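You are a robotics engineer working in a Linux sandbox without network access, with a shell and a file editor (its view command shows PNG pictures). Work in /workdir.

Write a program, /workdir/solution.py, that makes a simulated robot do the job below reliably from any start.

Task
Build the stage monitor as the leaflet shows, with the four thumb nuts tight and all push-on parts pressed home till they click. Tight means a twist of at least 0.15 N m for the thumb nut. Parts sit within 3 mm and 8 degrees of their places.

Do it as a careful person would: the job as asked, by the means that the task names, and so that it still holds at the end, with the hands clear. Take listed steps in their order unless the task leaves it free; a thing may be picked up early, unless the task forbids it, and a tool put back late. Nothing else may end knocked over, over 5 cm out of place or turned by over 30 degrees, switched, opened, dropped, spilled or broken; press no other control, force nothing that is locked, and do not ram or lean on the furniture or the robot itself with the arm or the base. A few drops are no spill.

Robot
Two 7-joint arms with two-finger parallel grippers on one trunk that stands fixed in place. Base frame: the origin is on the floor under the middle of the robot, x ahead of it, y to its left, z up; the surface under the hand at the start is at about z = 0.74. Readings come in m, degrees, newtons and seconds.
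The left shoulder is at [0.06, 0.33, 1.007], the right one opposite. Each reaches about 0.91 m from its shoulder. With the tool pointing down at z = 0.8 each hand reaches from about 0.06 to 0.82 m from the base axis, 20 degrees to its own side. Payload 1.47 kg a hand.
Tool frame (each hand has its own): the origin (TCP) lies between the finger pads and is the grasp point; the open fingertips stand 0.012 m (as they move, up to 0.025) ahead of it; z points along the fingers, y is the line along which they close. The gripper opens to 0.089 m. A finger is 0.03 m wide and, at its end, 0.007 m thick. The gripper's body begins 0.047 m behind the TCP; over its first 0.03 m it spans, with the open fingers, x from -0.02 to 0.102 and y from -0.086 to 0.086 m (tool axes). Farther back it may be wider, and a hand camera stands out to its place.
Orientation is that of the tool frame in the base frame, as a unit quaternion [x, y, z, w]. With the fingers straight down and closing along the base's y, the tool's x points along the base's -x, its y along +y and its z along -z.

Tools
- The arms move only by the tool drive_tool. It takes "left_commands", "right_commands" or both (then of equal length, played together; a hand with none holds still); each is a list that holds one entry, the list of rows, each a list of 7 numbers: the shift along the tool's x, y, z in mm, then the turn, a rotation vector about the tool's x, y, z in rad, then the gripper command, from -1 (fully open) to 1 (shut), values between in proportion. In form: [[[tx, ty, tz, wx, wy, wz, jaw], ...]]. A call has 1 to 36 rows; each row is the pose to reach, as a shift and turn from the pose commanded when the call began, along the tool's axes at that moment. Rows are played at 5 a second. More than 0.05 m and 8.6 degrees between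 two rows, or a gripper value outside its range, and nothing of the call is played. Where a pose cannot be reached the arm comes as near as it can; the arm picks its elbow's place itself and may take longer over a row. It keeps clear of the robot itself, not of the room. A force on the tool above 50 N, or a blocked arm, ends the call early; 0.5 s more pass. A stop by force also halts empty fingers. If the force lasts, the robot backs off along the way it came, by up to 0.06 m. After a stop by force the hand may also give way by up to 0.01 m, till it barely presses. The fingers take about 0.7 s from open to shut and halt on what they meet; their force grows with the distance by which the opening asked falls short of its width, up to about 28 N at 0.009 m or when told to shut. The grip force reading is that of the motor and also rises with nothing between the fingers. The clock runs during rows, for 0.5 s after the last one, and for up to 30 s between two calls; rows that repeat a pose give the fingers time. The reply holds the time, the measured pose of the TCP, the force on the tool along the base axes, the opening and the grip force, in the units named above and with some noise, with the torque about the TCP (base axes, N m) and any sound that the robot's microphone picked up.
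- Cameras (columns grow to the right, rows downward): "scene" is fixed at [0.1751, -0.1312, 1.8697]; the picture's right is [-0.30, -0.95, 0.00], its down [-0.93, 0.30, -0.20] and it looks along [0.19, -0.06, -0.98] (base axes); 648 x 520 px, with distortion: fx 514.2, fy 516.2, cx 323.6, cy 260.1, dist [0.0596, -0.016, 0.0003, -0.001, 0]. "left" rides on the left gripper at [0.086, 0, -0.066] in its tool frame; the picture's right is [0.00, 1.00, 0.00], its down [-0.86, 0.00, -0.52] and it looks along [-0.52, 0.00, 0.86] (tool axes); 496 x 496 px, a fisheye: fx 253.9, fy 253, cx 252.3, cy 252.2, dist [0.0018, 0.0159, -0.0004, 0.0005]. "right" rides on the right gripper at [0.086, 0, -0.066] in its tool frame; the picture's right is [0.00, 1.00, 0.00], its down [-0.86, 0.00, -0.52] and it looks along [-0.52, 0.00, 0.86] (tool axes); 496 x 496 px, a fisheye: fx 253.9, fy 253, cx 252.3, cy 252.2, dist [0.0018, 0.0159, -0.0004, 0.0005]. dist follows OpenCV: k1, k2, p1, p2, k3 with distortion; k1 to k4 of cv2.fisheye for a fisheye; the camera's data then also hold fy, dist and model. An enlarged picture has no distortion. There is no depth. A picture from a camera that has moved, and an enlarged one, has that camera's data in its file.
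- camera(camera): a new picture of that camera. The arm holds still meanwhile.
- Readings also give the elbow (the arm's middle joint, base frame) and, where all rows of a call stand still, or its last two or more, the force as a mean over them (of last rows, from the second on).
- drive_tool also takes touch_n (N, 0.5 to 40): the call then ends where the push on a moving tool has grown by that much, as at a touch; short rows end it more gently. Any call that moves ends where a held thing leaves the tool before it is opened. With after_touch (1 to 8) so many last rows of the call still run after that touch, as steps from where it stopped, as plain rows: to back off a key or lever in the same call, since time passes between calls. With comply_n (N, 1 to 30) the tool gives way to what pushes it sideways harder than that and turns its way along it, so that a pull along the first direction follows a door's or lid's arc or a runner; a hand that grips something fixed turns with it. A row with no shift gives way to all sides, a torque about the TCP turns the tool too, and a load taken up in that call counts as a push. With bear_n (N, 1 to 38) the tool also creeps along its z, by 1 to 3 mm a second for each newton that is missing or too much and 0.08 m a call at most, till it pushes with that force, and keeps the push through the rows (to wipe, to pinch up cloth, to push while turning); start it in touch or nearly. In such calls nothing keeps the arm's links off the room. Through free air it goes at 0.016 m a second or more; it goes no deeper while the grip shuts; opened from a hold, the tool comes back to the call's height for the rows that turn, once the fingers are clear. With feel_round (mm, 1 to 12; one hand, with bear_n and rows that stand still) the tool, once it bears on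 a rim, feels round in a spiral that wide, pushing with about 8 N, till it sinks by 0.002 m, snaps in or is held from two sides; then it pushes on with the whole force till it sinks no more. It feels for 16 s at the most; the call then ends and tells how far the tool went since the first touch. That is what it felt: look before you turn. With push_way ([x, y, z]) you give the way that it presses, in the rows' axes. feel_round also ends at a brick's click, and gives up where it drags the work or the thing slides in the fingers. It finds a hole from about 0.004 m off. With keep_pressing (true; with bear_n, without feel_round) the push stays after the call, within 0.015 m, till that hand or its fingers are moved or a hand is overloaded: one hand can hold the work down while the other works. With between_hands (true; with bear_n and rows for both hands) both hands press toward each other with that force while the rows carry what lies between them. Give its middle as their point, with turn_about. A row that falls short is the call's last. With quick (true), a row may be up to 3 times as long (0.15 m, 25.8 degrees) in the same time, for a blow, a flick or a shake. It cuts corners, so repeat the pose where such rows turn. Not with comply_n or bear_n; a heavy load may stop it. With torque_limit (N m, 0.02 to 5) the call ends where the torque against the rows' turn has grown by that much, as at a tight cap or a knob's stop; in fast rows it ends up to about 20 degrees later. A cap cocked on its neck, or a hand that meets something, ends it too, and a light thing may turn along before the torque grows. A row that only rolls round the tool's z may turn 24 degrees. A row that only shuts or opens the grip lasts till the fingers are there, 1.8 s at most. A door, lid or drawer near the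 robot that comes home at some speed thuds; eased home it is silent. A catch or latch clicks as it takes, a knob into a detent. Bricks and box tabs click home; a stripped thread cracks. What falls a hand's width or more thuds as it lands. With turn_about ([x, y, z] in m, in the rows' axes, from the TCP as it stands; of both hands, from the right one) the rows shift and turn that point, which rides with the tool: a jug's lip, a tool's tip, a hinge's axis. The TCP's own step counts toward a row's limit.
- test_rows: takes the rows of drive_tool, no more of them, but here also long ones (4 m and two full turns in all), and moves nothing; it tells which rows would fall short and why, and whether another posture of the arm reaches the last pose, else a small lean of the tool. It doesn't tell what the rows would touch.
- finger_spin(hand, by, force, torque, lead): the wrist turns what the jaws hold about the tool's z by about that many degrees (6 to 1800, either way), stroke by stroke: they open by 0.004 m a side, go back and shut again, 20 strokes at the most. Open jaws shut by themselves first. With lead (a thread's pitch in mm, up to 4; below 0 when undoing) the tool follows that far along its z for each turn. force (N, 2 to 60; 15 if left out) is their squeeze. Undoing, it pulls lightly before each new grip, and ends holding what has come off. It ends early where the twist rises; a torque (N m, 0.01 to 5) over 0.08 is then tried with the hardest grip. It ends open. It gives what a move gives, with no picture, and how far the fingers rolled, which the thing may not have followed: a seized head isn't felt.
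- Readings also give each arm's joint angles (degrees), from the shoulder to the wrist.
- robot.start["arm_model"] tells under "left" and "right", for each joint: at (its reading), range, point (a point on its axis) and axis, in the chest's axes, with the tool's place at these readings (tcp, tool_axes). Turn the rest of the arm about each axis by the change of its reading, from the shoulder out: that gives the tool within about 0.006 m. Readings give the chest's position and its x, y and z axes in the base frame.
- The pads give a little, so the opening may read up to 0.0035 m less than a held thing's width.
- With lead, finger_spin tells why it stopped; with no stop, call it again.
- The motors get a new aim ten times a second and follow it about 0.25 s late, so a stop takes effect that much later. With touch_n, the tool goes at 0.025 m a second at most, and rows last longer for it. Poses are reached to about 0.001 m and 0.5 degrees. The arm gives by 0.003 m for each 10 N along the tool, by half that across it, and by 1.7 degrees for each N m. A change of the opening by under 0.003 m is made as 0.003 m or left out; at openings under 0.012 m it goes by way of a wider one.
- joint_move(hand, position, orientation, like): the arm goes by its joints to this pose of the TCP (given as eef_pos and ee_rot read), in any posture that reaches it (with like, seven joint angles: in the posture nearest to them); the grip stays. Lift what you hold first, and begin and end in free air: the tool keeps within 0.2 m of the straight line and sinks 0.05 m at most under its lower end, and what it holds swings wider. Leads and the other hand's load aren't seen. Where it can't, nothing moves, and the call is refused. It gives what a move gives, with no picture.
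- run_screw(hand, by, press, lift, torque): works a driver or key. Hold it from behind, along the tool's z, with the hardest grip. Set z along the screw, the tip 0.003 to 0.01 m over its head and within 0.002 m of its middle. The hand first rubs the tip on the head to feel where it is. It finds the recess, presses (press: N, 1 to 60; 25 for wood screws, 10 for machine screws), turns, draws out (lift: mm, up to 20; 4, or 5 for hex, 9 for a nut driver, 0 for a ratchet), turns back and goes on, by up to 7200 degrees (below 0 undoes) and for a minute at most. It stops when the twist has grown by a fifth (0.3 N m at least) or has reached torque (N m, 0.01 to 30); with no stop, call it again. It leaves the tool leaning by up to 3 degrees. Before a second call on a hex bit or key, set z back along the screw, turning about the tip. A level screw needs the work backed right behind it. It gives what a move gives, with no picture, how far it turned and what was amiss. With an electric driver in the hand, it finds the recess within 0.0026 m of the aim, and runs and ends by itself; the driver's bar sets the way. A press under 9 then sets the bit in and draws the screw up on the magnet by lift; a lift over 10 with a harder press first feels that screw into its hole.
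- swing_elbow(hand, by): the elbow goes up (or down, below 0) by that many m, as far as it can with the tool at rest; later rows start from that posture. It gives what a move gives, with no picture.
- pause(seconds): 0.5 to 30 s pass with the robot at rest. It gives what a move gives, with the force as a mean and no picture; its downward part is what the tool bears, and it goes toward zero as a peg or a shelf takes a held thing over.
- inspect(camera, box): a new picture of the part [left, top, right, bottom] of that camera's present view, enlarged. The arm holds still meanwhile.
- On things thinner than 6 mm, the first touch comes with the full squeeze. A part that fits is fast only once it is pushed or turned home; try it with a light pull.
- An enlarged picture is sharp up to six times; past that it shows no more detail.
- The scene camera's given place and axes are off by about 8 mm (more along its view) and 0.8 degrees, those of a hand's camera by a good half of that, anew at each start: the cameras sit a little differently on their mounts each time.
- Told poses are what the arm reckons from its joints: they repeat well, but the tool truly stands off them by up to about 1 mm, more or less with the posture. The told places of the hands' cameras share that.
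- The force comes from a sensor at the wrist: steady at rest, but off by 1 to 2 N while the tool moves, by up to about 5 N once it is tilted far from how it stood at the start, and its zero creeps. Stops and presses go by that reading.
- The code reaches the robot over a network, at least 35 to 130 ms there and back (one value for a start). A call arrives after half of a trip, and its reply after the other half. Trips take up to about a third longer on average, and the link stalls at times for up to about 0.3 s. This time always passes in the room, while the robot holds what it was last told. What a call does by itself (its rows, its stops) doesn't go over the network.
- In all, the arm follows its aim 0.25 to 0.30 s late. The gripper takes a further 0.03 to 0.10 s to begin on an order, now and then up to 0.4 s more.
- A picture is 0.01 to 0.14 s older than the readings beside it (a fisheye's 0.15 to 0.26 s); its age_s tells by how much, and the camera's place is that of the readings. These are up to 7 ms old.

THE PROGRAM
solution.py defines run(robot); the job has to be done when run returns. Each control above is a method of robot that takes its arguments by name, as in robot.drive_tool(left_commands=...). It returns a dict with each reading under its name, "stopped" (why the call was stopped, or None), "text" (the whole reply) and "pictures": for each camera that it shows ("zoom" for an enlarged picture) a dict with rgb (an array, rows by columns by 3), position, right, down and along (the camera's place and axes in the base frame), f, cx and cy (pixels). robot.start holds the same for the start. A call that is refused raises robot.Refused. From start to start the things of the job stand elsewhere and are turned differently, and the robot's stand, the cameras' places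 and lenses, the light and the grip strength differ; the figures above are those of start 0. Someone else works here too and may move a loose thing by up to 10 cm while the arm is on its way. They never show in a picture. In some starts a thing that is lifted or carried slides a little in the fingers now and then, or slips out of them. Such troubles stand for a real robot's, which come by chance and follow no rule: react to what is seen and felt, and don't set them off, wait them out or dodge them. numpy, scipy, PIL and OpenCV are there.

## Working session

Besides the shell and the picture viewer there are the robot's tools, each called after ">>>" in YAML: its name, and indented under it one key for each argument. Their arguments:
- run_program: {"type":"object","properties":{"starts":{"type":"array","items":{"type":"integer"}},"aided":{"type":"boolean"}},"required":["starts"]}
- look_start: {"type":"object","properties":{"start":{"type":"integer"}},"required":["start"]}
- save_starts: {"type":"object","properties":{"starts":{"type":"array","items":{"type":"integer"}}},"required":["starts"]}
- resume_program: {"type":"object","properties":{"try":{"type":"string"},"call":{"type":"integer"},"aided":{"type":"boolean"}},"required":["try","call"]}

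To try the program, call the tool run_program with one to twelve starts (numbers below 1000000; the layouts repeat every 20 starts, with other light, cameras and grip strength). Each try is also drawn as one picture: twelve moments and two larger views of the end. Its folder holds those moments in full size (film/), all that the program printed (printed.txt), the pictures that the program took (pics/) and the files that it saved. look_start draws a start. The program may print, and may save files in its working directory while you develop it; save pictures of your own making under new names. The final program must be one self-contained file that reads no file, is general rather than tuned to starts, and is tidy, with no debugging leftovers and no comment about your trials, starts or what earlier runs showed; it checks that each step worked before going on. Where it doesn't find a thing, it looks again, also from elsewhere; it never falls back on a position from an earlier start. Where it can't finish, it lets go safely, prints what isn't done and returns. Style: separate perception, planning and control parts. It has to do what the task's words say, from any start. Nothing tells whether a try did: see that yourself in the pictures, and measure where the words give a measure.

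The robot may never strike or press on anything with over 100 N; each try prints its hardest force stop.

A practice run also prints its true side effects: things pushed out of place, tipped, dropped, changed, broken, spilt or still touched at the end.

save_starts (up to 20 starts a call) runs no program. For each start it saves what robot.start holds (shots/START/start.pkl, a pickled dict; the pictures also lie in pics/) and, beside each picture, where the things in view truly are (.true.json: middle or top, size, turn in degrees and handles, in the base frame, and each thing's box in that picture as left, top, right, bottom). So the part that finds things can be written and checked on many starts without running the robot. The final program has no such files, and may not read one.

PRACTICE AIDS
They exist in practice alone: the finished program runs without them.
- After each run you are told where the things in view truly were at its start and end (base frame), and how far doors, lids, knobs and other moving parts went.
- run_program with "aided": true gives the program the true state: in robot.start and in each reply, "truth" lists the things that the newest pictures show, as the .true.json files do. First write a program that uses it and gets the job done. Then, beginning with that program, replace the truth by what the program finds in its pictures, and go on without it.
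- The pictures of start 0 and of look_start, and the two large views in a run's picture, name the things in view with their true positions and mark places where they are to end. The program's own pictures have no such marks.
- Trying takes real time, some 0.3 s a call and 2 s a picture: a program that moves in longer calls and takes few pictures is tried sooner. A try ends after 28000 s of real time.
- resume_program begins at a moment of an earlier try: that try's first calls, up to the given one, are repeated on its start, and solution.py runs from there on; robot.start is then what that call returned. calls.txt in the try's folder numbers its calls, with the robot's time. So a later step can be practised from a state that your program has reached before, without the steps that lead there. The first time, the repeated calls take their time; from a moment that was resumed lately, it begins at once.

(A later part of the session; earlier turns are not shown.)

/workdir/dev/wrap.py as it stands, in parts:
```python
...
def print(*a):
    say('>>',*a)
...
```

>>> run_program:
  starts: [161,162,163,164,165,166,167,168,169,170,171,172]

```text
start 161: the program ran to its end; ended at 1933 s after 831 calls; force stops 0; side effects: none; picture: runs/031_start161/film.png
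truly, at the start (base frame, m): woofer gasket middle [0.472, 0.137, 0.755], turned -90.0 degrees; yellow-cone woofer middle [0.643, 0.121, 0.782], turned 86.0 degrees; dome tweeter middle [0.637, -0.445, 0.763], turned -90.0 degrees; port tube middle [0.644, -0.549, 0.764], turned -155.0 degrees; port tube middle [0.637, -0.6, 0.774], turned -90.0 degrees; thumb nut middle [0.48, -0.43, 0.751], turned -90.0 degrees; thumb nut middle [0.421, -0.532, 0.751], turned -10.0 degrees; thumb nut middle [0.471, -0.587, 0.751], turned -19.0 degrees; thumb nut middle [0.586, -0.618, 0.751], turned 67.0 degrees; tweeter horn middle [0.56, -0.457, 0.757], turned 31.0 degrees; guard bar middle [0.593, 0.039, 0.771], turned -90.0 degrees; guard bar middle [0.593, -0.003, 0.771], turned -90.0 degrees; rubber bumper middle [0.383, -0.444, 0.753], turned -2.0 degrees; rubber bumper middle [0.438, -0.463, 0.753], turned -178.0 degrees; rubber bumper middle [0.382, -0.554, 0.753], turned -39.0 degrees; rubber bumper middle [0.457, -0.529, 0.753], turned 1.0 degrees
truly, at the end (base frame, m): woofer gasket middle [0.529, -0.153, 0.842], turned -86.0 degrees; yellow-cone woofer middle [0.53, -0.153, 0.836], turned 94.0 degrees; dome tweeter middle [0.537, -0.274, 0.838], turned -57.0 degrees; port tube middle [0.6, -0.292, 0.82], turned -161.0 degrees; port tube middle [0.476, -0.301, 0.82], turned -12.0 degrees; thumb nut middle [0.487, -0.201, 0.854], turned -34.0 degrees; thumb nut middle [0.571, -0.105, 0.854], turned -10.0 degrees; thumb nut middle [0.481, -0.111, 0.854], turned -56.0 degrees; thumb nut middle [0.577, -0.195, 0.854], turned 61.0 degrees; tweeter horn middle [0.537, -0.275, 0.852], turned 35.0 degrees; guard bar middle [0.53, -0.176, 0.852], turned -86.0 degrees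; guard bar middle [0.527, -0.13, 0.852], turned -86.0 degrees; rubber bumper middle [0.445, -0.086, 0.848], turned 63.0 degrees; rubber bumper middle [0.463, -0.354, 0.848], turned -176.0 degrees; rubber bumper middle [0.603, -0.076, 0.848], turned -34.0 degrees; rubber bumper middle [0.621, -0.343, 0.848], turned 6.0 degrees

start 162: the program ran to its end; ended at 2054 s after 882 calls; force stops 0; side effects: none; picture: runs/031_start162/film.png
truly, at the start (base frame, m): woofer gasket middle [0.344, 0.143, 0.755], turned -89.0 degrees; yellow-cone woofer middle [0.496, 0.145, 0.782], turned -89.0 degrees; dome tweeter middle [0.537, -0.445, 0.763], turned -90.0 degrees; port tube middle [0.482, -0.487, 0.763], turned -33.0 degrees; port tube middle [0.537, -0.6, 0.774], turned -90.0 degrees; thumb nut middle [0.38, -0.43, 0.751], turned -90.0 degrees; thumb nut middle [0.312, -0.532, 0.751], turned 14.0 degrees; thumb nut middle [0.416, -0.625, 0.751], turned 155.0 degrees; thumb nut middle [0.44, -0.519, 0.751], turned -137.0 degrees; tweeter horn middle [0.455, -0.445, 0.757], turned -90.0 degrees; guard bar middle [0.507, 0.237, 0.752], turned 91.0 degrees; guard bar middle [0.466, 0.004, 0.771], turned -89.0 degrees; rubber bumper middle [0.322, -0.443, 0.753], turned -134.0 degrees; rubber bumper middle [0.31, -0.486, 0.753], turned -90.0 degrees; rubber bumper middle [0.449, -0.566, 0.753], turned 157.0 degrees; rubber bumper middle [0.487, -0.612, 0.753], turned -119.0 degrees
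truly, at the end (base frame, m): woofer gasket middle [0.434, -0.149, 0.842], turned 178.0 degrees; yellow-cone woofer middle [0.434, -0.148, 0.836], turned -92.0 degrees; dome tweeter middle [0.43, -0.271, 0.838], turned -47.0 degrees; port tube middle [0.491, -0.295, 0.82], turned -138.0 degrees; port tube middle [0.367, -0.291, 0.82], turned -17.0 degrees; thumb nut middle [0.48, -0.105, 0.854], turned -7.0 degrees; thumb nut middle [0.389, -0.102, 0.854], turned 108.0 degrees; thumb nut middle [0.477, -0.195, 0.854], turned -111.0 degrees; thumb nut middle [0.387, -0.193, 0.854], turned -62.0 degrees; tweeter horn middle [0.43, -0.271, 0.852], turned -48.0 degrees; guard bar middle [0.434, -0.126, 0.852], turned -92.0 degrees; guard bar middle [0.433, -0.172, 0.852], turned -92.0 degrees; rubber bumper middle [0.514, -0.079, 0.848], turned -75.0 degrees; rubber bumper middle [0.507, -0.347, 0.848], turned -91.0 degrees; rubber bumper middle [0.349, -0.342, 0.848], turned 143.0 degrees; rubber bumper middle [0.357, -0.075, 0.848], turned -106.0 degrees
port tube: the right arm refused a move: it found no way there; nothing moved

start 163: the program ran to its end; ended at 1717 s after 854 calls; force stops 0; side effects: none; picture: runs/031_start163/film.png
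truly, at the start (base frame, m): woofer gasket middle [0.41, 0.151, 0.755], turned -94.0 degrees; yellow-cone woofer middle [0.561, 0.142, 0.782], turned -94.0 degrees; dome tweeter middle [0.587, -0.445, 0.763], turned -90.0 degrees; port tube middle [0.603, -0.529, 0.764], turned 153.0 degrees; port tube middle [0.587, -0.6, 0.774], turned -90.0 degrees; thumb nut middle [0.43, -0.43, 0.751], turned -90.0 degrees; thumb nut middle [0.43, -0.486, 0.751], turned -90.0 degrees; thumb nut middle [0.457, -0.551, 0.751], turned 100.0 degrees; thumb nut middle [0.43, -0.598, 0.751], turned -90.0 degrees; tweeter horn middle [0.482, -0.456, 0.757], turned -91.0 degrees; guard bar middle [0.524, 0.046, 0.771], turned -94.0 degrees; guard bar middle [0.522, 0.004, 0.771], turned -94.0 degrees; rubber bumper middle [0.455, -0.667, 0.748], turned -13.0 degrees; rubber bumper middle [0.375, -0.472, 0.753], turned -41.0 degrees; rubber bumper middle [0.402, -0.547, 0.753], turned 3.0 degrees; rubber bumper middle [0.357, -0.566, 0.753], turned 10.0 degrees
truly, at the end (base frame, m): woofer gasket middle [0.485, -0.146, 0.842], turned -89.0 degrees; yellow-cone woofer middle [0.486, -0.146, 0.836], turned -90.0 degrees; dome tweeter middle [0.487, -0.267, 0.838], turned -91.0 degrees; port tube middle [0.548, -0.289, 0.82], turned 117.0 degrees; port tube middle [0.424, -0.29, 0.82], turned -105.0 degrees; thumb nut middle [0.531, -0.191, 0.854], turned -39.0 degrees; thumb nut middle [0.44, -0.192, 0.854], turned -27.0 degrees; thumb nut middle [0.53, -0.1, 0.854], turned 153.0 degrees; thumb nut middle [0.44, -0.101, 0.859], turned -72.0 degrees; tweeter horn middle [0.486, -0.268, 0.852], turned -90.0 degrees; guard bar middle [0.485, -0.123, 0.852], turned -90.0 degrees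; guard bar middle [0.485, -0.169, 0.852], turned -90.0 degrees; rubber bumper middle [0.564, -0.073, 0.848], turned -15.0 degrees; rubber bumper middle [0.406, -0.074, 0.848], turned 35.0 degrees; rubber bumper middle [0.408, -0.342, 0.848], turned 63.0 degrees; rubber bumper middle [0.566, -0.341, 0.848], turned 25.0 degrees
thumb nut: it is not to be seen in its seat
thumb nut: it is not to be seen in its seat
thumb nut: it is not to be seen in its seat
thumb nut: it is not to be seen in its seat
thumb nut: it is not to be seen in its seat
thumb nut: it is not to be seen in its seat
thumb nut: it is not to be seen in its seat
thumb nut: it is not to be seen in its seat
thumb nut: it is not to be seen in its seat
Not done: the thumb nut at (-45, 107) mm on the cabinet is in its seat but not shown to be fast.

start 164: the program ran to its end; ended at 2227 s after 951 calls; force stops 0; side effects: none; picture: runs/031_start164/film.png
truly, at the start (base frame, m): woofer gasket middle [0.357, 0.09, 0.755], turned -90.0 degrees; yellow-cone woofer middle [0.525, 0.106, 0.782], turned 92.0 degrees; dome tweeter middle [0.537, -0.495, 0.763], turned -90.0 degrees; port tube middle [0.562, -0.565, 0.764], turned -81.0 degrees; port tube middle [0.537, -0.65, 0.774], turned -90.0 degrees; thumb nut middle [0.38, -0.48, 0.751], turned -90.0 degrees; thumb nut middle [0.596, -0.644, 0.746], turned 164.0 degrees; thumb nut middle [0.426, -0.557, 0.751], turned 90.0 degrees; thumb nut middle [0.393, -0.675, 0.751], turned -121.0 degrees; tweeter horn middle [0.455, -0.495, 0.757], turned -90.0 degrees; guard bar middle [0.478, -0.008, 0.771], turned -90.0 degrees; guard bar middle [0.478, -0.05, 0.771], turned -90.0 degrees; rubber bumper middle [0.341, -0.488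, 0.753], turned 50.0 degrees; rubber bumper middle [0.31, -0.536, 0.753], turned -90.0 degrees; rubber bumper middle [0.28, -0.58, 0.753], turned 106.0 degrees; rubber bumper middle [0.328, -0.668, 0.753], turned -77.0 degrees
truly, at the end (base frame, m): woofer gasket middle [0.432, -0.199, 0.842], turned -88.0 degrees; yellow-cone woofer middle [0.432, -0.199, 0.836], turned 92.0 degrees; dome tweeter middle [0.438, -0.32, 0.838], turned -42.0 degrees; port tube middle [0.501, -0.34, 0.82], turned -70.0 degrees; port tube middle [0.377, -0.345, 0.82], turned -103.0 degrees; thumb nut middle [0.476, -0.151, 0.854], turned -95.0 degrees; thumb nut middle [0.386, -0.155, 0.854], turned 155.0 degrees; thumb nut middle [0.389, -0.245, 0.854], turned 99.0 degrees; thumb nut middle [0.48, -0.242, 0.854], turned -30.0 degrees; tweeter horn middle [0.438, -0.32, 0.852], turned -87.0 degrees; guard bar middle [0.434, -0.221, 0.852], turned -88.0 degrees; guard bar middle [0.432, -0.175, 0.852], turned -88.0 degrees; rubber bumper middle [0.52, -0.391, 0.848], turned 54.0 degrees; rubber bumper middle [0.362, -0.397, 0.848], turned -71.0 degrees; rubber bumper middle [0.351, -0.13, 0.848], turned 108.0 degrees; rubber bumper middle [0.509, -0.123, 0.848], turned 73.0 degrees
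horn: the right hand's move ended early: stopped in row 6 (right hand): the held thing left the tool; the commanded pose is now the measured one
guard bar: the left hand's move ended early: stopped in row 5 (left hand): the held thing left the tool; the commanded pose is now the measured one

start 165: the program ran to its end; ended at 1836 s after 810 calls; force stops 0; side effects: none; picture: runs/031_start165/film.png
truly, at the start (base frame, m): woofer gasket middle [0.419, 0.087, 0.755], turned -91.0 degrees; yellow-cone woofer middle [0.571, 0.083, 0.782], turned -91.0 degrees; dome tweeter middle [0.587, -0.495, 0.763], turned -90.0 degrees; port tube middle [0.582, -0.557, 0.764], turned 30.0 degrees; port tube middle [0.554, -0.659, 0.764], turned 84.0 degrees; thumb nut middle [0.43, -0.48, 0.751], turned -90.0 degrees; thumb nut middle [0.468, -0.616, 0.751], turned -163.0 degrees; thumb nut middle [0.6, -0.621, 0.751], turned -20.0 degrees; thumb nut middle [0.514, -0.615, 0.751], turned -85.0 degrees; tweeter horn middle [0.505, -0.495, 0.757], turned -90.0 degrees; guard bar middle [0.538, -0.014, 0.771], turned -91.0 degrees; guard bar middle [0.537, -0.056, 0.771], turned -91.0 degrees; rubber bumper middle [0.36, -0.48, 0.753], turned -90.0 degrees; rubber bumper middle [0.37, -0.721, 0.748], turned -48.0 degrees; rubber bumper middle [0.349, -0.597, 0.753], turned -25.0 degrees; rubber bumper middle [0.36, -0.648, 0.753], turned -90.0 degrees
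truly, at the end (base frame, m): woofer gasket middle [0.488, -0.196, 0.842], turned -90.0 degrees; yellow-cone woofer middle [0.488, -0.195, 0.836], turned -90.0 degrees; dome tweeter middle [0.489, -0.317, 0.838], turned -45.0 degrees; port tube middle [0.427, -0.34, 0.82], turned 93.0 degrees; port tube middle [0.551, -0.339, 0.82], turned -54.0 degrees; thumb nut middle [0.443, -0.241, 0.854], turned -38.0 degrees; thumb nut middle [0.442, -0.15, 0.854], turned -175.0 degrees; thumb nut middle [0.533, -0.15, 0.854], turned -25.0 degrees; thumb nut middle [0.534, -0.24, 0.854], turned -21.0 degrees; tweeter horn middle [0.489, -0.317, 0.852], turned -75.0 degrees; guard bar middle [0.488, -0.218, 0.852], turned -90.0 degrees; guard bar middle [0.488, -0.172, 0.852], turned -90.0 degrees; rubber bumper middle [0.409, -0.124, 0.848], turned -90.0 degrees; rubber bumper middle [0.567, -0.123, 0.848], turned -50.0 degrees; rubber bumper middle [0.41, -0.392, 0.848], turned -26.0 degrees; rubber bumper middle [0.568, -0.391, 0.848], turned -90.0 degrees
horn: it is no longer where it was

start 166: the program ran to its end; ended at 1861 s after 844 calls; force stops 0; side effects: none; picture: runs/031_start166/film.png
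truly, at the start (base frame, m): woofer gasket middle [0.446, 0.098, 0.755], turned -92.0 degrees; yellow-cone woofer middle [0.598, 0.093, 0.782], turned -92.0 degrees; dome tweeter middle [0.637, -0.495, 0.763], turned -90.0 degrees; port tube middle [0.637, -0.575, 0.774], turned -90.0 degrees; port tube middle [0.622, -0.634, 0.764], turned -179.0 degrees; thumb nut middle [0.47, -0.486, 0.751], turned -162.0 degrees; thumb nut middle [0.45, -0.547, 0.751], turned -31.0 degrees; thumb nut middle [0.511, -0.621, 0.751], turned 154.0 degrees; thumb nut middle [0.49, -0.676, 0.751], turned -72.0 degrees; tweeter horn middle [0.538, -0.518, 0.757], turned 157.0 degrees; guard bar middle [0.528, 0.007, 0.751], turned 0.0 degrees; guard bar middle [0.562, -0.046, 0.771], turned -92.0 degrees; rubber bumper middle [0.41, -0.48, 0.753], turned -90.0 degrees; rubber bumper middle [0.491, -0.721, 0.748], turned 32.0 degrees; rubber bumper middle [0.426, -0.637, 0.753], turned -145.0 degrees; rubber bumper middle [0.38, -0.666, 0.753], turned 140.0 degrees
truly, at the end (base frame, m): woofer gasket middle [0.536, -0.196, 0.842], turned -90.0 degrees; yellow-cone woofer middle [0.536, -0.195, 0.836], turned -90.0 degrees; dome tweeter middle [0.537, -0.317, 0.838], turned -45.0 degrees; port tube middle [0.475, -0.34, 0.82], turned -31.0 degrees; port tube middle [0.599, -0.339, 0.82], turned 13.0 degrees; thumb nut middle [0.491, -0.241, 0.854], turned 179.0 degrees; thumb nut middle [0.582, -0.15, 0.854], turned -37.0 degrees; thumb nut middle [0.491, -0.15, 0.854], turned 144.0 degrees; thumb nut middle [0.582, -0.241, 0.854], turned -80.0 degrees; tweeter horn middle [0.537, -0.317, 0.852], turned -158.0 degrees; guard bar middle [0.536, -0.172, 0.852], turned -90.0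 degrees; guard bar middle [0.537, -0.218, 0.852], turned -90.0 degrees; rubber bumper middle [0.458, -0.392, 0.848], turned -60.0 degrees; rubber bumper middle [0.615, -0.123, 0.848], turned 130.0 degrees; rubber bumper middle [0.616, -0.391, 0.848], turned -143.0 degrees; rubber bumper middle [0.457, -0.124, 0.848], turned 154.0 degrees
port tube: it is no longer where it was

start 167: the program ran to its end; ended at 1908 s after 822 calls; force stops 0; side effects: none; picture: runs/031_start167/film.png
truly, at the start (base frame, m): woofer gasket middle [0.459, 0.063, 0.755], turned -95.0 degrees; yellow-cone woofer middle [0.61, 0.049, 0.782], turned -95.0 degrees; dome tweeter middle [0.637, -0.545, 0.763], turned -90.0 degrees; port tube middle [0.637, -0.625, 0.774], turned -90.0 degrees; port tube middle [0.663, -0.695, 0.764], turned 86.0 degrees; thumb nut middle [0.446, -0.767, 0.746], turned 42.0 degrees; thumb nut middle [0.396, -0.653, 0.751], turned -132.0 degrees; thumb nut middle [0.591, -0.602, 0.751], turned 172.0 degrees; thumb nut middle [0.596, -0.705, 0.751], turned -114.0 degrees; tweeter horn middle [0.555, -0.545, 0.757], turned -90.0 degrees; guard bar middle [0.57, -0.046, 0.771], turned -95.0 degrees; guard bar middle [0.566, -0.088, 0.771], turned -95.0 degrees; rubber bumper middle [0.41, -0.53, 0.753], turned -90.0 degrees; rubber bumper middle [0.42, -0.582, 0.753], turned -157.0 degrees; rubber bumper middle [0.463, -0.684, 0.753], turned 134.0 degrees; rubber bumper middle [0.519, -0.606, 0.753], turned -171.0 degrees
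truly, at the end (base frame, m): woofer gasket middle [0.533, -0.246, 0.842], turned -91.0 degrees; yellow-cone woofer middle [0.534, -0.245, 0.836], turned -91.0 degrees; dome tweeter middle [0.532, -0.367, 0.838], turned -43.0 degrees; port tube middle [0.47, -0.389, 0.82], turned -15.0 degrees; port tube middle [0.594, -0.39, 0.82], turned -108.0 degrees; thumb nut middle [0.488, -0.29, 0.854], turned 92.0 degrees; thumb nut middle [0.489, -0.2, 0.854], turned -133.0 degrees; thumb nut middle [0.58, -0.201, 0.854], turned 165.0 degrees; thumb nut middle [0.579, -0.292, 0.854], turned -61.0 degrees; tweeter horn middle [0.532, -0.368, 0.852], turned -61.0 degrees; guard bar middle [0.534, -0.223, 0.852], turned -91.0 degrees; guard bar middle [0.534, -0.269, 0.852], turned -91.0 degrees; rubber bumper middle [0.452, -0.44, 0.848], turned -91.0 degrees; rubber bumper middle [0.614, -0.175, 0.848], turned -142.0 degrees; rubber bumper middle [0.456, -0.172, 0.848], turned -107.0 degrees; rubber bumper middle [0.61, -0.443, 0.848], turned -141.0 degrees
thumb nut: it is no longer where it was

start 168: the program ran to its end; ended at 2194 s after 1044 calls; force stops 0; side effects: none; picture: runs/031_start168/film.png
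truly, at the start (base frame, m): woofer gasket middle [0.353, 0.188, 0.755], turned -89.0 degrees; yellow-cone woofer middle [0.518, 0.217, 0.782], turned 101.0 degrees; dome tweeter middle [0.537, -0.395, 0.763], turned -90.0 degrees; port tube middle [0.537, -0.475, 0.774], turned -90.0 degrees; port tube middle [0.537, -0.55, 0.774], turned -90.0 degrees; thumb nut middle [0.462, -0.62, 0.746], turned -89.0 degrees; thumb nut middle [0.598, -0.537, 0.746], turned 53.0 degrees; thumb nut middle [0.312, -0.57, 0.751], turned -172.0 degrees; thumb nut middle [0.41, -0.54, 0.751], turned 129.0 degrees; tweeter horn middle [0.455, -0.395, 0.757], turned -90.0 degrees; guard bar middle [0.477, 0.093, 0.771], turned -89.0 degrees; guard bar middle [0.478, 0.051, 0.771], turned -89.0 degrees; rubber bumper middle [0.34, -0.386, 0.753], turned -148.0 degrees; rubber bumper middle [0.387, -0.4, 0.753], turned 146.0 degrees; rubber bumper middle [0.484, -0.575, 0.753], turned 93.0 degrees; rubber bumper middle [0.486, -0.46, 0.753], turned 48.0 degrees
truly, at the end (base frame, m): woofer gasket middle [0.438, -0.104, 0.842], turned -91.0 degrees; yellow-cone woofer middle [0.439, -0.104, 0.836], turned -1.0 degrees; dome tweeter middle [0.438, -0.226, 0.838], turned -45.0 degrees; port tube middle [0.499, -0.249, 0.82], turned -91.0 degrees; port tube middle [0.375, -0.248, 0.82], turned -92.0 degrees; thumb nut middle [0.393, -0.149, 0.854], turned -84.0 degrees; thumb nut middle [0.483, -0.15, 0.854], turned 22.0 degrees; thumb nut middle [0.394, -0.059, 0.854], turned -45.0 degrees; thumb nut middle [0.484, -0.059, 0.854], turned -143.0 degrees; tweeter horn middle [0.437, -0.226, 0.852], turned -76.0 degrees; guard bar middle [0.439, -0.081, 0.852], turned -90.0 degrees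; guard bar middle [0.438, -0.127, 0.852], turned -91.0 degrees; rubber bumper middle [0.518, -0.033, 0.848], turned -47.0 degrees; rubber bumper middle [0.516, -0.301, 0.848], turned -167.0 degrees; rubber bumper middle [0.36, -0.032, 0.848], turned 104.0 degrees; rubber bumper middle [0.358, -0.3, 0.848], turned 33.0 degrees
woofer: the left hand's move ended early: stopped in row 8 (left hand): the held thing left the tool; the commanded pose is now the measured one
woofer: the fingers met something on the way down
woofer: the fingers met something on the way down
thumb nut: it is no longer where it was

start 169: the program ran to its end; ended at 1937 s after 871 calls; force stops 0; side effects: none; picture: runs/031_start169/film.png
truly, at the start (base frame, m): woofer gasket middle [0.474, 0.153, 0.755], turned -94.0 degrees; yellow-cone woofer middle [0.626, 0.144, 0.782], turned -94.0 degrees; dome tweeter middle [0.637, -0.445, 0.763], turned -90.0 degrees; port tube middle [0.637, -0.525, 0.774], turned -90.0 degrees; port tube middle [0.609, -0.604, 0.764], turned 148.0 degrees; thumb nut middle [0.496, -0.671, 0.746], turned 59.0 degrees; thumb nut middle [0.38, -0.544, 0.751], turned 144.0 degrees; thumb nut middle [0.517, -0.539, 0.751], turned -145.0 degrees; thumb nut middle [0.476, -0.513, 0.751], turned -7.0 degrees; tweeter horn middle [0.555, -0.445, 0.757], turned -90.0 degrees; guard bar middle [0.589, 0.048, 0.771], turned -94.0 degrees; guard bar middle [0.586, 0.006, 0.771], turned -94.0 degrees; rubber bumper middle [0.41, -0.485, 0.753], turned -143.0 degrees; rubber bumper middle [0.405, -0.669, 0.748], turned -90.0 degrees; rubber bumper middle [0.423, -0.543, 0.753], turned -157.0 degrees; rubber bumper middle [0.41, -0.598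, 0.753], turned -90.0 degrees
truly, at the end (base frame, m): woofer gasket middle [0.536, -0.143, 0.842], turned -91.0 degrees; yellow-cone woofer middle [0.536, -0.144, 0.836], turned -91.0 degrees; dome tweeter middle [0.535, -0.266, 0.838], turned -61.0 degrees; port tube middle [0.473, -0.288, 0.82], turned -106.0 degrees; port tube middle [0.597, -0.289, 0.82], turned -79.0 degrees; thumb nut middle [0.491, -0.099, 0.854], turned 139.0 degrees; thumb nut middle [0.581, -0.19, 0.854], turned 163.0 degrees; thumb nut middle [0.581, -0.099, 0.854], turned -61.0 degrees; thumb nut middle [0.49, -0.189, 0.854], turned 54.0 degrees; tweeter horn middle [0.535, -0.266, 0.852], turned -89.0 degrees; guard bar middle [0.536, -0.121, 0.852], turned -91.0 degrees; guard bar middle [0.536, -0.167, 0.852], turned -91.0 degrees; rubber bumper middle [0.455, -0.34, 0.848], turned -98.0 degrees; rubber bumper middle [0.457, -0.072, 0.848], turned -76.0 degrees; rubber bumper middle [0.613, -0.341, 0.848], turned -157.0 degrees; rubber bumper middle [0.615, -0.073, 0.848], turned 29.0 degrees
thumb nut: it is no longer where it was

start 170: the program ran to its end; ended at 1845 s after 806 calls; force stops 0; side effects: none; picture: runs/031_start170/film.png
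truly, at the start (base frame, m): woofer gasket middle [0.424, 0.152, 0.755], turned -91.0 degrees; yellow-cone woofer middle [0.576, 0.151, 0.782], turned -91.0 degrees; dome tweeter middle [0.587, -0.445, 0.763], turned -90.0 degrees; port tube middle [0.587, -0.525, 0.774], turned -90.0 degrees; port tube middle [0.587, -0.6, 0.774], turned -90.0 degrees; thumb nut middle [0.408, -0.444, 0.751], turned 68.0 degrees; thumb nut middle [0.541, -0.57, 0.751], turned -172.0 degrees; thumb nut middle [0.43, -0.542, 0.751], turned -90.0 degrees; thumb nut middle [0.43, -0.598, 0.751], turned -90.0 degrees; tweeter horn middle [0.495, -0.471, 0.757], turned 0.0 degrees; guard bar middle [0.544, 0.053, 0.771], turned -91.0 degrees; guard bar middle [0.544, 0.011, 0.771], turned -91.0 degrees; rubber bumper middle [0.36, -0.43, 0.753], turned -90.0 degrees; rubber bumper middle [0.542, -0.671, 0.748], turned 135.0 degrees; rubber bumper middle [0.369, -0.526, 0.753], turned 8.0 degrees; rubber bumper middle [0.388, -0.596, 0.753], turned -3.0 degrees
truly, at the end (base frame, m): woofer gasket middle [0.488, -0.14, 0.842], turned -90.0 degrees; yellow-cone woofer middle [0.487, -0.139, 0.836], turned -90.0 degrees; dome tweeter middle [0.488, -0.262, 0.838], turned -45.0 degrees; port tube middle [0.55, -0.283, 0.82], turned -89.0 degrees; port tube middle [0.426, -0.284, 0.82], turned -105.0 degrees; thumb nut middle [0.442, -0.185, 0.854], turned 148.0 degrees; thumb nut middle [0.532, -0.094, 0.854], turned -76.0 degrees; thumb nut middle [0.441, -0.095, 0.854], turned 15.0 degrees; thumb nut middle [0.533, -0.185, 0.854], turned 6.0 degrees; tweeter horn middle [0.488, -0.262, 0.852], turned 45.0 degrees; guard bar middle [0.487, -0.117, 0.852], turned -90.0 degrees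; guard bar middle [0.487, -0.163, 0.852], turned -90.0 degrees; rubber bumper middle [0.408, -0.068, 0.848], turned -75.0 degrees; rubber bumper middle [0.567, -0.335, 0.848], turned 135.0 degrees; rubber bumper middle [0.409, -0.336, 0.848], turned 69.0 degrees; rubber bumper middle [0.566, -0.067, 0.848], turned 117.0 degrees

start 171: the program ran to its end; ended at 1934 s after 863 calls; force stops 0; side effects: none; picture: runs/031_start171/film.png
truly, at the start (base frame, m): woofer gasket middle [0.349, 0.21, 0.755], turned -96.0 degrees; yellow-cone woofer middle [0.5, 0.195, 0.782], turned -96.0 degrees; dome tweeter middle [0.537, -0.395, 0.763], turned -90.0 degrees; port tube middle [0.544, -0.49, 0.764], turned 5.0 degrees; port tube middle [0.537, -0.55, 0.774], turned -90.0 degrees; thumb nut middle [0.285, -0.431, 0.751], turned -80.0 degrees; thumb nut middle [0.386, -0.505, 0.751], turned -118.0 degrees; thumb nut middle [0.333, -0.532, 0.751], turned -57.0 degrees; thumb nut middle [0.488, -0.498, 0.751], turned 123.0 degrees; tweeter horn middle [0.386, -0.406, 0.757], turned 21.0 degrees; guard bar middle [0.46, 0.101, 0.771], turned -96.0 degrees; guard bar middle [0.456, 0.059, 0.771], turned -96.0 degrees; rubber bumper middle [0.305, -0.39, 0.753], turned 90.0 degrees; rubber bumper middle [0.337, -0.616, 0.748], turned -87.0 degrees; rubber bumper middle [0.331, -0.474, 0.753], turned 73.0 degrees; rubber bumper middle [0.433, -0.504, 0.753], turned -21.0 degrees
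truly, at the end (base frame, m): woofer gasket middle [0.441, -0.094, 0.842], turned 180.0 degrees; yellow-cone woofer middle [0.441, -0.094, 0.836], turned -90.0 degrees; dome tweeter middle [0.441, -0.216, 0.838], turned -46.0 degrees; port tube middle [0.503, -0.239, 0.82], turned -167.0 degrees; port tube middle [0.379, -0.238, 0.82], turned -60.0 degrees; thumb nut middle [0.487, -0.14, 0.854], turned -109.0 degrees; thumb nut middle [0.487, -0.049, 0.854], turned -5.0 degrees; thumb nut middle [0.396, -0.049, 0.854], turned -54.0 degrees; thumb nut middle [0.396, -0.139, 0.854], turned -148.0 degrees; tweeter horn middle [0.441, -0.216, 0.852], turned 22.0 degrees; guard bar middle [0.442, -0.071, 0.852], turned -90.0 degrees; guard bar middle [0.441, -0.117, 0.852], turned -90.0 degrees; rubber bumper middle [0.363, -0.022, 0.848], turned 90.0 degrees; rubber bumper middle [0.519, -0.291, 0.848], turned 1.0 degrees; rubber bumper middle [0.521, -0.023, 0.848], turned 117.0 degrees; rubber bumper middle [0.361, -0.29, 0.848], turned 41.0 degrees
port tube: it is no longer where it was

start 172: the program ran to its end; ended at 2136 s after 960 calls; force stops 0; side effects: none; picture: runs/031_start172/film.png
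truly, at the start (base frame, m): woofer gasket middle [0.347, 0.154, 0.755], turned -94.0 degrees; yellow-cone woofer middle [0.509, 0.172, 0.782], turned -173.0 degrees; dome tweeter middle [0.537, -0.445, 0.763], turned -90.0 degrees; port tube middle [0.537, -0.525, 0.774], turned -90.0 degrees; port tube middle [0.537, -0.6, 0.774], turned -90.0 degrees; thumb nut middle [0.329, -0.67, 0.746], turned -136.0 degrees; thumb nut middle [0.475, -0.545, 0.751], turned -83.0 degrees; thumb nut middle [0.282, -0.506, 0.751], turned 14.0 degrees; thumb nut middle [0.371, -0.571, 0.751], turned -38.0 degrees; tweeter horn middle [0.455, -0.445, 0.757], turned -90.0 degrees; guard bar middle [0.461, 0.047, 0.771], turned -94.0 degrees; guard bar middle [0.458, 0.005, 0.771], turned -94.0 degrees; rubber bumper middle [0.31, -0.43, 0.753], turned -90.0 degrees; rubber bumper middle [0.322, -0.469, 0.753], turned 135.0 degrees; rubber bumper middle [0.31, -0.542, 0.753], turned -90.0 degrees; rubber bumper middle [0.386, -0.485, 0.753], turned -179.0 degrees
truly, at the end (base frame, m): woofer gasket middle [0.436, -0.145, 0.842], turned 179.0 degrees; yellow-cone woofer middle [0.436, -0.145, 0.836], turned 180.0 degrees; dome tweeter middle [0.435, -0.267, 0.838], turned -89.0 degrees; port tube middle [0.496, -0.29, 0.82], turned -91.0 degrees; port tube middle [0.372, -0.289, 0.82], turned -16.0 degrees; thumb nut middle [0.481, -0.1, 0.854], turned -122.0 degrees; thumb nut middle [0.39, -0.19, 0.854], turned -79.0 degrees; thumb nut middle [0.48, -0.191, 0.854], turned 4.0 degrees; thumb nut middle [0.39, -0.1, 0.854], turned 72.0 degrees; tweeter horn middle [0.434, -0.267, 0.852], turned -76.0 degrees; guard bar middle [0.435, -0.122, 0.852], turned -90.0 degrees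; guard bar middle [0.435, -0.168, 0.852], turned -90.0 degrees; rubber bumper middle [0.357, -0.073, 0.848], turned -76.0 degrees; rubber bumper middle [0.515, -0.074, 0.848], turned 165.0 degrees; rubber bumper middle [0.513, -0.342, 0.848], turned -93.0 degrees; rubber bumper middle [0.355, -0.341, 0.848], turned -151.0 degrees
gasket: it does not go into its seat
thumb nut: it is no longer where it was
```

```bash
cd /workdir/runs/031_start163; ls; ls pics | wc -l; ls pics | sed -n '1,6p'; awk '{printf "%s:%s ", $1, substr($4,1,4)} NR%30==0{print ""}' calls.txt | sed -n 9,19p; cat ../../src/c1_view.py
```

```text
calls.txt
film
film.png
pics
printed.txt
solution.py
552
000_left.json
000_left.png
000_right.json
000_right.png
000_scene.json
000_scene.png
241:driv 242:driv 243:driv 244:driv 245:driv 246:fing 247:fing 248:fing 249:driv 250:driv 251:driv 252:driv 253:driv 254:driv 255:fing 256:driv 257:driv 258:driv 259:driv 260:paus 261:came 262:insp 263:driv 264:join 265:paus 266:came 267:insp 268:driv 269:driv 270:paus 
271:came 272:insp 273:driv 274:driv 275:driv 276:driv 277:paus 278:came 279:insp 280:driv 281:driv 282:driv 283:driv 284:driv 285:driv 286:join 287:paus 288:came 289:insp 290:driv 291:driv 292:driv 293:driv 294:driv 295:fing 296:fing 297:fing 298:driv 299:driv 300:driv 
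301:driv 302:driv 303:driv 304:fing 305:driv 306:driv 307:driv 308:driv 309:paus 310:came 311:insp 312:driv 313:join 314:paus 315:came 316:insp 317:driv 318:driv 319:paus 320:came 321:insp 322:driv 323:driv 324:driv 325:driv 326:paus 327:came 328:insp 329:driv 330:driv 
331:driv 332:driv 333:driv 334:join 335:paus 336:came 337:insp 338:join 339:join 340:join 341:paus 342:came 343:insp 344:join 345:paus 346:came 347:insp 348:driv 349:join 350:paus 351:came 352:insp 353:join 354:paus 355:came 356:insp 357:join 358:paus 359:came 360:insp 
361:driv 362:join 363:paus 364:came 365:insp 366:join 367:paus 368:came 369:insp 370:join 371:paus 372:came 373:insp 374:driv 375:join 376:paus 377:came 378:insp 379:join 380:paus 381:came 382:insp 383:join 384:paus 385:came 386:insp 387:driv 388:join 389:paus 390:came 
391:insp 392:join 393:paus 394:came 395:insp 396:join 397:paus 398:came 399:insp 400:driv 401:join 402:paus 403:came 404:insp 405:join 406:paus 407:came 408:insp 409:join 410:paus 411:came 412:insp 413:driv 414:join 415:paus 416:came 417:insp 418:join 419:paus 420:came 
421:insp 422:join 423:paus 424:came 425:insp 426:driv 427:join 428:paus 429:came 430:insp 431:join 432:paus 433:came 434:insp 435:join 436:paus 437:came 438:insp 439:driv 440:join 441:paus 442:came 443:insp 444:join 445:join 446:driv 447:join 448:paus 449:came 450:insp 
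451:driv 452:driv 453:paus 454:came 455:insp 456:driv 457:driv 458:driv 459:driv 460:paus 461:came 462:insp 463:driv 464:driv 465:driv 466:driv 467:driv 468:join 469:paus 470:came 471:insp 472:driv 473:driv 474:driv 475:driv 476:driv 477:fing 478:fing 479:fing 480:driv 
481:driv 482:driv 483:driv 484:driv 485:driv 486:fing 487:driv 488:driv 489:driv 490:driv 491:paus 492:came 493:insp 494:driv 495:join 496:paus 497:came 498:insp 499:driv 500:driv 501:paus 502:came 503:insp 504:driv 505:driv 506:driv 507:driv 508:paus 509:came 510:insp 
511:driv 512:driv 513:driv 514:driv 515:paus 516:came 517:insp 518:driv 519:join 520:paus 521:came 522:insp 523:driv 524:driv 525:paus 526:came 527:insp 528:driv 529:driv 530:driv 531:driv 532:paus 533:came 534:insp 535:driv 536:driv 537:driv 538:driv 539:driv 540:join 
541:paus 542:came 543:insp 544:driv 545:driv 546:driv 547:driv 548:driv 549:driv 550:driv 551:paus 552:came 553:insp 554:join 555:join 556:driv 557:join 558:paus 559:came 560:insp 561:driv 562:driv 563:paus 564:came 565:insp 566:driv 567:driv 568:driv 569:driv 570:paus 
# ======================================================================================
# Perception
# ======================================================================================

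class View:
    """One picture of a hand's camera, with the lens and the fingers that show in it."""

    def __init__(self, picture, tool, gap, mount, gains):
        axes = np.transpose([picture["right"], picture["down"], picture["along"]])
        told = Pose(picture["position"], Rotation.from_matrix(axes).as_matrix())
        self.tool, self.camera = tool, told.nudged(mount)
        self.gap, self.gains, self.rgb = gap, np.float32(gains), picture["rgb"]
        self.focal = np.array([picture["f"], picture.get("fy", picture["f"])])
        self.centre = np.array([picture["cx"], picture["cy"]])
        self.fisheye = picture["dist"] if picture.get("model") == "fisheye" else None

    def pixels(self, points):
        """Where points given in the camera's frame appear."""
        if self.fisheye is None:
            return points[..., :2] / np.maximum(points[..., 2:], 1e-6) * self.focal + self.centre
        radius = np.maximum(np.hypot(points[..., 0], points[..., 1]), 1e-9)
        angle = np.arctan2(radius, points[..., 2])
        bent = angle * np.polyval([*self.fisheye[::-1], 1], angle ** 2)
        return points[..., :2] * (bent / radius)[..., None] * self.focal + self.centre

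    def project(self, points):
        return self.pixels(self.camera.local(points))

    def colours(self, pixels):
        """Balanced colours at a 2-D array of pixels."""
        return cv2.remap(self.rgb, np.float32(pixels), None, cv2.INTER_LINEAR) * self.gains

    def frames(self, pixels):
        """Which pixels lie in the picture."""
        inside = ((pixels > 1) & (pixels < np.array(self.rgb.shape[1::-1]) - 2)).all(-1)
        if self.fisheye is not None:
            inside &= np.linalg.norm((pixels - self.centre) / self.focal, axis=-1) < 1.05
        return inside

    def unhidden(self, points, margin=1.5 * MM):
        """Which points, given in the camera's frame, are clear of the hand itself."""
        to_camera = self.camera.inverse() @ self.tool
        flat = points[..., :2] / np.maximum(points[..., 2:], 1e-6)
        clear = flat[..., 1] < 0.7
        for piece in map(to_camera, finger_pieces(self.gap)):
            clear &= beyond_hull(piece[:, :2] / piece[:, 2:], flat) > margin / 0.11
        return clear


def beyond_hull(corners, points):
    """About how far 2-D points lie outside the convex hull of corners; below 0 within it."""
    hull = corners[cv2.convexHull(np.float32(corners), returnPoints=False)[:, 0]]
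    normals = unit(np.roll(hull, -1, 0) - hull) @ [[0, -1], [1, 0]]
    return (points @ normals.T - (hull * normals).sum(1)).max(-1)


def outline(pieces, eye, spacing, behind=()):
    """Points on the silhouette of convex pieces, and the outward direction at each."""
    middle = np.vstack(pieces).mean(0)
    sight = Pose(eye, turn_onto(UP, unit(middle - eye)))
    step = spacing / np.linalg.norm(middle - eye)

    def flatten(points):
        local = sight.local(points)
        return local[:, :2] / np.maximum(local[:, 2:], 1e-3)

    flats, found = [flatten(piece) for piece in (*pieces, *behind)], []
    for piece, flat in zip(pieces, flats):
        order = cv2.convexHull(np.float32(flat), returnPoints=False)[:, 0]
        order = np.r_[order, order[0]]
        sides = np.diff(flat[order], axis=0)
        run = np.r_[0, np.cumsum(np.linalg.norm(sides, axis=1))]
        count = int(np.clip(run[-1] / step, 16, 120))
        at = (np.arange(count) + 0.5) * run[-1] / count
        points = np.transpose([np.interp(at, run, column) for column in piece[order].T])
        side = np.searchsorted(run, at) - 1
        normals = unit(sides[side]) @ [[0, -1], [1, 0]]
        outside = flatten(points) + normals * step * 0.4
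        keep = np.ones(count, bool)
        for other in flats:
            if other is not flat:
                keep &= beyond_hull(other, outside) > 0
        outward = unit(np.cross(points - eye, np.diff(piece[order], axis=0)[side]))
        outward *= np.sign((outward * (normals @ sight.R.T[:2])).sum(1))[:, None]
        found.append(np.c_[points, outward][keep])
    found = np.vstack(found)
    return found[:, :3], found[:, 3:]


class Edges:
    """The edges that a view shows near the outlines of patches that stand at a given pose."""

    def __init__(self, view, patches, seen, reach):
        self.view = view
        found = [self.search(patch, seen, reach) for patch in patches
                 if patch.shows_to(seen.inverse().p)]
        self.points, self.normals, self.levels, self.found = map(np.concatenate, zip(*found))
        self.weights = np.concatenate([np.full(len(f[0]), 1 / (len(f[0]) + 30)) for f in found])

    def search(self, patch, seen, reach):
        view = self.view
        points, outward = outline(patch.pieces, seen.inverse().p, 1.2 * MM, patch.behind)
        here, outward = seen(points), outward @ seen.R.T
        pixels = view.pixels(here)
        across = (view.pixels(here + outward * 1e-4) - pixels) / 1e-4
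        keep = view.frames(pixels) & view.unhidden(here)
        points, pixels, across = points[keep], pixels[keep], across[keep]
        if not len(points):
            return points, pixels, np.zeros(0), np.zeros(0, bool)
        along = view.pixels(here[keep] + np.cross(unit(here), outward)[keep] * 1e-4) - pixels
        normals = unit(along) @ [[0, -1], [1, 0]]
        normals /= (normals * across).sum(1)[:, None]
        pixel = 1 / np.median(np.linalg.norm(across, axis=1))
        step = max(0.6 * pixel, reach / 16)
        reach = max(reach, 2.5 * pixel, 1.2 * MM * patch.slack)
        offsets = np.arange(-reach - 3 * step, reach + 3.5 * step, step)
        probes = pixels[:, None] + offsets[:, None] * across[:, None]
        rgb = sum(view.colours(probes + k * unit(along)[:, None]) for k in (-1.5, 0, 1.5)) / 3
        rgb = ndimage.gaussian_filter1d(rgb, 1.3, axis=1, mode="nearest")
        drop = -np.gradient(patch.tone.measure(rgb), axis=1) * 4
        if not patch.tone.signed:
            drop = np.linalg.norm(drop, axis=-1)
        inner = drop[:, 1:-1]
        peaks = (inner >= drop[:, :-2]) & (inner > drop[:, 2:]) & (inner > 0.06)
        peaks &= view.frames(probes[:, 1:-1])
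        merit = peaks * inner / (1 + (offsets[1:-1] / reach) ** 2 * 2)
        best, rows = merit.argmax(1) + 1, np.arange(len(points))
        before, top, after = (drop[rows, best + k] for k in (-1, 0, 1))
        shift = 0.5 * (before - after) / np.minimum(before - 2 * top + after, -1e-9)
        levels = (pixels * normals).sum(1) + offsets[best] + np.clip(shift, -1, 1) * step
        return points, normals / patch.slack, levels / patch.slack, peaks.any(1)

    def misses(self, seen):
        """How far each outline point lies outside its edge; a miss of 1 m where it has none."""
        pixels = self.view.pixels(seen(self.points))
        return np.where(self.found, (pixels * self.normals).sum(1) - self.levels, 1.0)

    def support(self, seen):
        """The share of the visible outline that lies on an edge; small patches count more."""
        pixel = np.linalg.norm(seen(self.points), axis=1) / self.view.focal[0]
        tolerance = 0.7 * np.maximum(pixel, MM)
        return (abs(self.misses(seen)) < tolerance) @ self.weights / max(self.weights.sum(), 0.3)


def fit_outlines(patches, views, place, spread, reach):
    """Finds the x for which place(view, x), a pose in the camera's frame, fits all views.

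    spread holds how far each entry of x may be from 0. Gives x and, for each view, the
    share of the visible outline that lies on an edge.
    """
    spread = np.array(spread, float)
    x, moves = np.zeros(len(spread)), np.diag(spread)[spread > 0]
    reaches = [reach]
    while reaches[-1] > 1.3 * MM or len(reaches) < 3:
        reaches.append(max(reaches[-1] * 0.6, 1.2 * MM))
    for reach in reaches:
        edges = [Edges(view, patches, place(view, x), reach) for view in views]

        def misses(x):
            return np.concatenate([e.misses(place(e.view, x)) for e in edges])

        miss = misses(x)
        J = np.transpose([(misses(x + move * 1e-3) - miss) * 1e3 for move in moves])
        so_far, step = x[spread > 0] / spread[spread > 0], np.zeros(len(moves))
        for scale in reach * np.array([1, 0.5, 0.3, 0.2, 0.2]):
            weights = (miss < 0.5) / (1 + ((miss + J @ step) / scale) ** 2) ** 2 / (5 * scale) ** 2
            step = -np.linalg.solve(J.T * weights @ J + np.eye(len(moves)),
                                    J.T * weights @ miss + so_far)
        x = x + step @ moves
    return x, np.array([e.support(place(e.view, x)) for e in edges])


def adjust(thing, views, pivot, spread, reach):
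    """The thing fitted to the views; spread is in mm and degrees, in the pivot's axes."""
    offset = pivot.inverse() @ thing.pose

    def fit(patches):
        x, support = fit_outlines(patches, views,
                                  lambda view, x: view.camera.inverse() @ pivot.nudged(x) @ offset,
                                  np.r_[np.array(spread[:3]) * MM, np.radians(spread[3:])], reach)
        return Thing(thing.kind, pivot.nudged(x) @ offset, min(support.mean(), support[-1]))

    return best(map(fit, thing.kind.looks(thing.pose)))


def best(things):
    return max(things, key=lambda thing: thing.support)


def calibrate(views, cabinet, spread):
    """The camera's offset on its mount, and the cabinet's pose, from views at several headings."""
    def place(view, x):
        return view.camera.nudged(x[:6]).inverse() @ cabinet.nudged(x[6:])

    spreads = [0.01] * 3 + [0.02] * 3 + [spread, spread, 0, 0, 0, spread * 10]
    x, support = fit_outlines(CABINET.patches, views, place, spreads, 14 * MM)
    return x[:6], cabinet.nudged(x[6:]), support


def colour_gains(view, cabinet):
    """Channel gains that give the baffle its usual colour."""
    points = cabinet(block(np.arange(-85, 86, 5), np.arange(-40, 6, 5), (0,)))
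    pixels = view.project(points[view.unhidden(view.camera.local(points), 0.005)])
    return np.float32(view.gains * WOOD / np.median(view.colours(pixels[None])[0], axis=0))
```

```bash
cd /workdir; ls runs/031_start163/pics | grep -n "33[0-9]_\|34[0-9]_" | head -20; cat runs/031_start163/pics/337*.json | head -50 | tr -d ' \n'; cat dev/data.py
```

```text
import pickle,glob,os,numpy as np,cv2
np.set_printoptions(suppress=True,precision=2,linewidth=170)
class Run:
    def __init__(s,d):
        s.d=d;s.log,s.notes=pickle.load(open(d+'/log.pkl','rb'))
        fs=sorted((f for f in glob.glob(d+'/pics/*.png') if not os.path.basename(f).startswith('000')),key=lambda f:int(os.path.basename(f).split('_')[0]))
        s.files=dict(zip([n for n,l in enumerate(s.log) if l[0] in('camera','inspect')],fs))
    def pic(s,n):
        (c,p),=s.log[n][2]['pictures'].items();p=dict(p)
        p['rgb']=cv2.imread(s.files[n])[...,::-1].copy();return p
    def tagged(s,tag,side=None): return [n for n,t,k in s.notes if t==tag and (side is None or k.get('side')==side)]
    def truth(s,n=None):
        g=lambda r:(lambda t:t['things'] if isinstance(t,dict) else t)(r.get('truth') or [])
        if n is not None: return g(s.log[n][2])
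        o={}
        for k,a,r in s.log:
            for t in g(r): o[t['name'],tuple(t['centre'])]=t
        return list(o.values())
def survey(k): return Run(glob.glob('/workdir/runs/01[12]_start%d'%k)[0])cat: 'runs/031_start163/pics/337*.json': No such file or directory
```

```bash
cd /workdir/runs/031_start163; dev=1; python3 - <<'E'
import glob,os
calls=[l.split() for l in open('calls.txt') if l.split()[0].isdigit()]
ns=[int(c[0]) for c in calls if c[3] in('camera','inspect')]
fs=sorted((f for f in glob.glob('pics/*.png') if not os.path.basename(f).startswith('000')),key=lambda f:int(os.path.basename(f).split('_')[0]))
print(len(ns),len(fs));m=dict(zip(ns,fs))
print({n:m[n] for n in m if 325<n<370})
E
cat $(ls pics/*zoom*.json | sed -n 60p) | tr -d ' \n'; echo;  cat $(ls pics/*left*.json | sed -n 30p) | tr -d ' \n'
```

```text
273 273
{327: 'pics/370_right.png', 328: 'pics/371_zoom.png', 336: 'pics/380_right.png', 337: 'pics/381_zoom.png', 342: 'pics/386_left.png', 343: 'pics/387_zoom.png', 346: 'pics/390_left.png', 347: 'pics/391_zoom.png', 351: 'pics/395_left.png', 352: 'pics/396_zoom.png', 355: 'pics/399_left.png', 356: 'pics/400_zoom.png', 359: 'pics/403_left.png', 360: 'pics/404_zoom.png', 364: 'pics/409_left.png', 365: 'pics/410_zoom.png', 368: 'pics/413_left.png', 369: 'pics/414_zoom.png'}
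{"position":[0.5137,-0.4628,0.8596],"right":[0.2591,-0.9659,-0.0011],"down":[-0.8259,-0.2221,0.5182],"along":[-0.5008,-0.1334,-0.8552],"f":1198.9,"cx":300.6,"cy":48.9,"age_s":0.244}
{"position":[0.4418,-0.1854,1.0109],"right":[-1.0,-0.0067,0.0009],"down":[-0.0053,0.8541,0.5201],"along":[-0.0042,0.5201,-0.8541],"f":253.9,"cx":252.3,"cy":252.2,"fy":253.0,"dist":[0.0018,0.0159,-0.0004,0.0005],"model":"fisheye","age_s":0.212}
```

```bash
cd /workdir/runs/031_start163; ../../dev/py -c "
import cv2,numpy as np
fs=['370_right','371_zoom','380_right','381_zoom','386_left','387_zoom','390_left','391_zoom','395_left','396_zoom','399_left','400_zoom']
ims=[cv2.resize(cv2.imread('/workdir/runs/031_start163/pics/%s.png'%f),(400,400),interpolation=cv2.INTER_AREA) for f in fs]
for i,f in zip(ims,fs): cv2.putText(i,f,(5,20),0,.7,(0,255,0),2)
cv2.imwrite('/tmp/a.png',np.vstack([np.hstack(ims[i:i+4]) for i in (0,4,8)]))"
```

```text
(no output)
```

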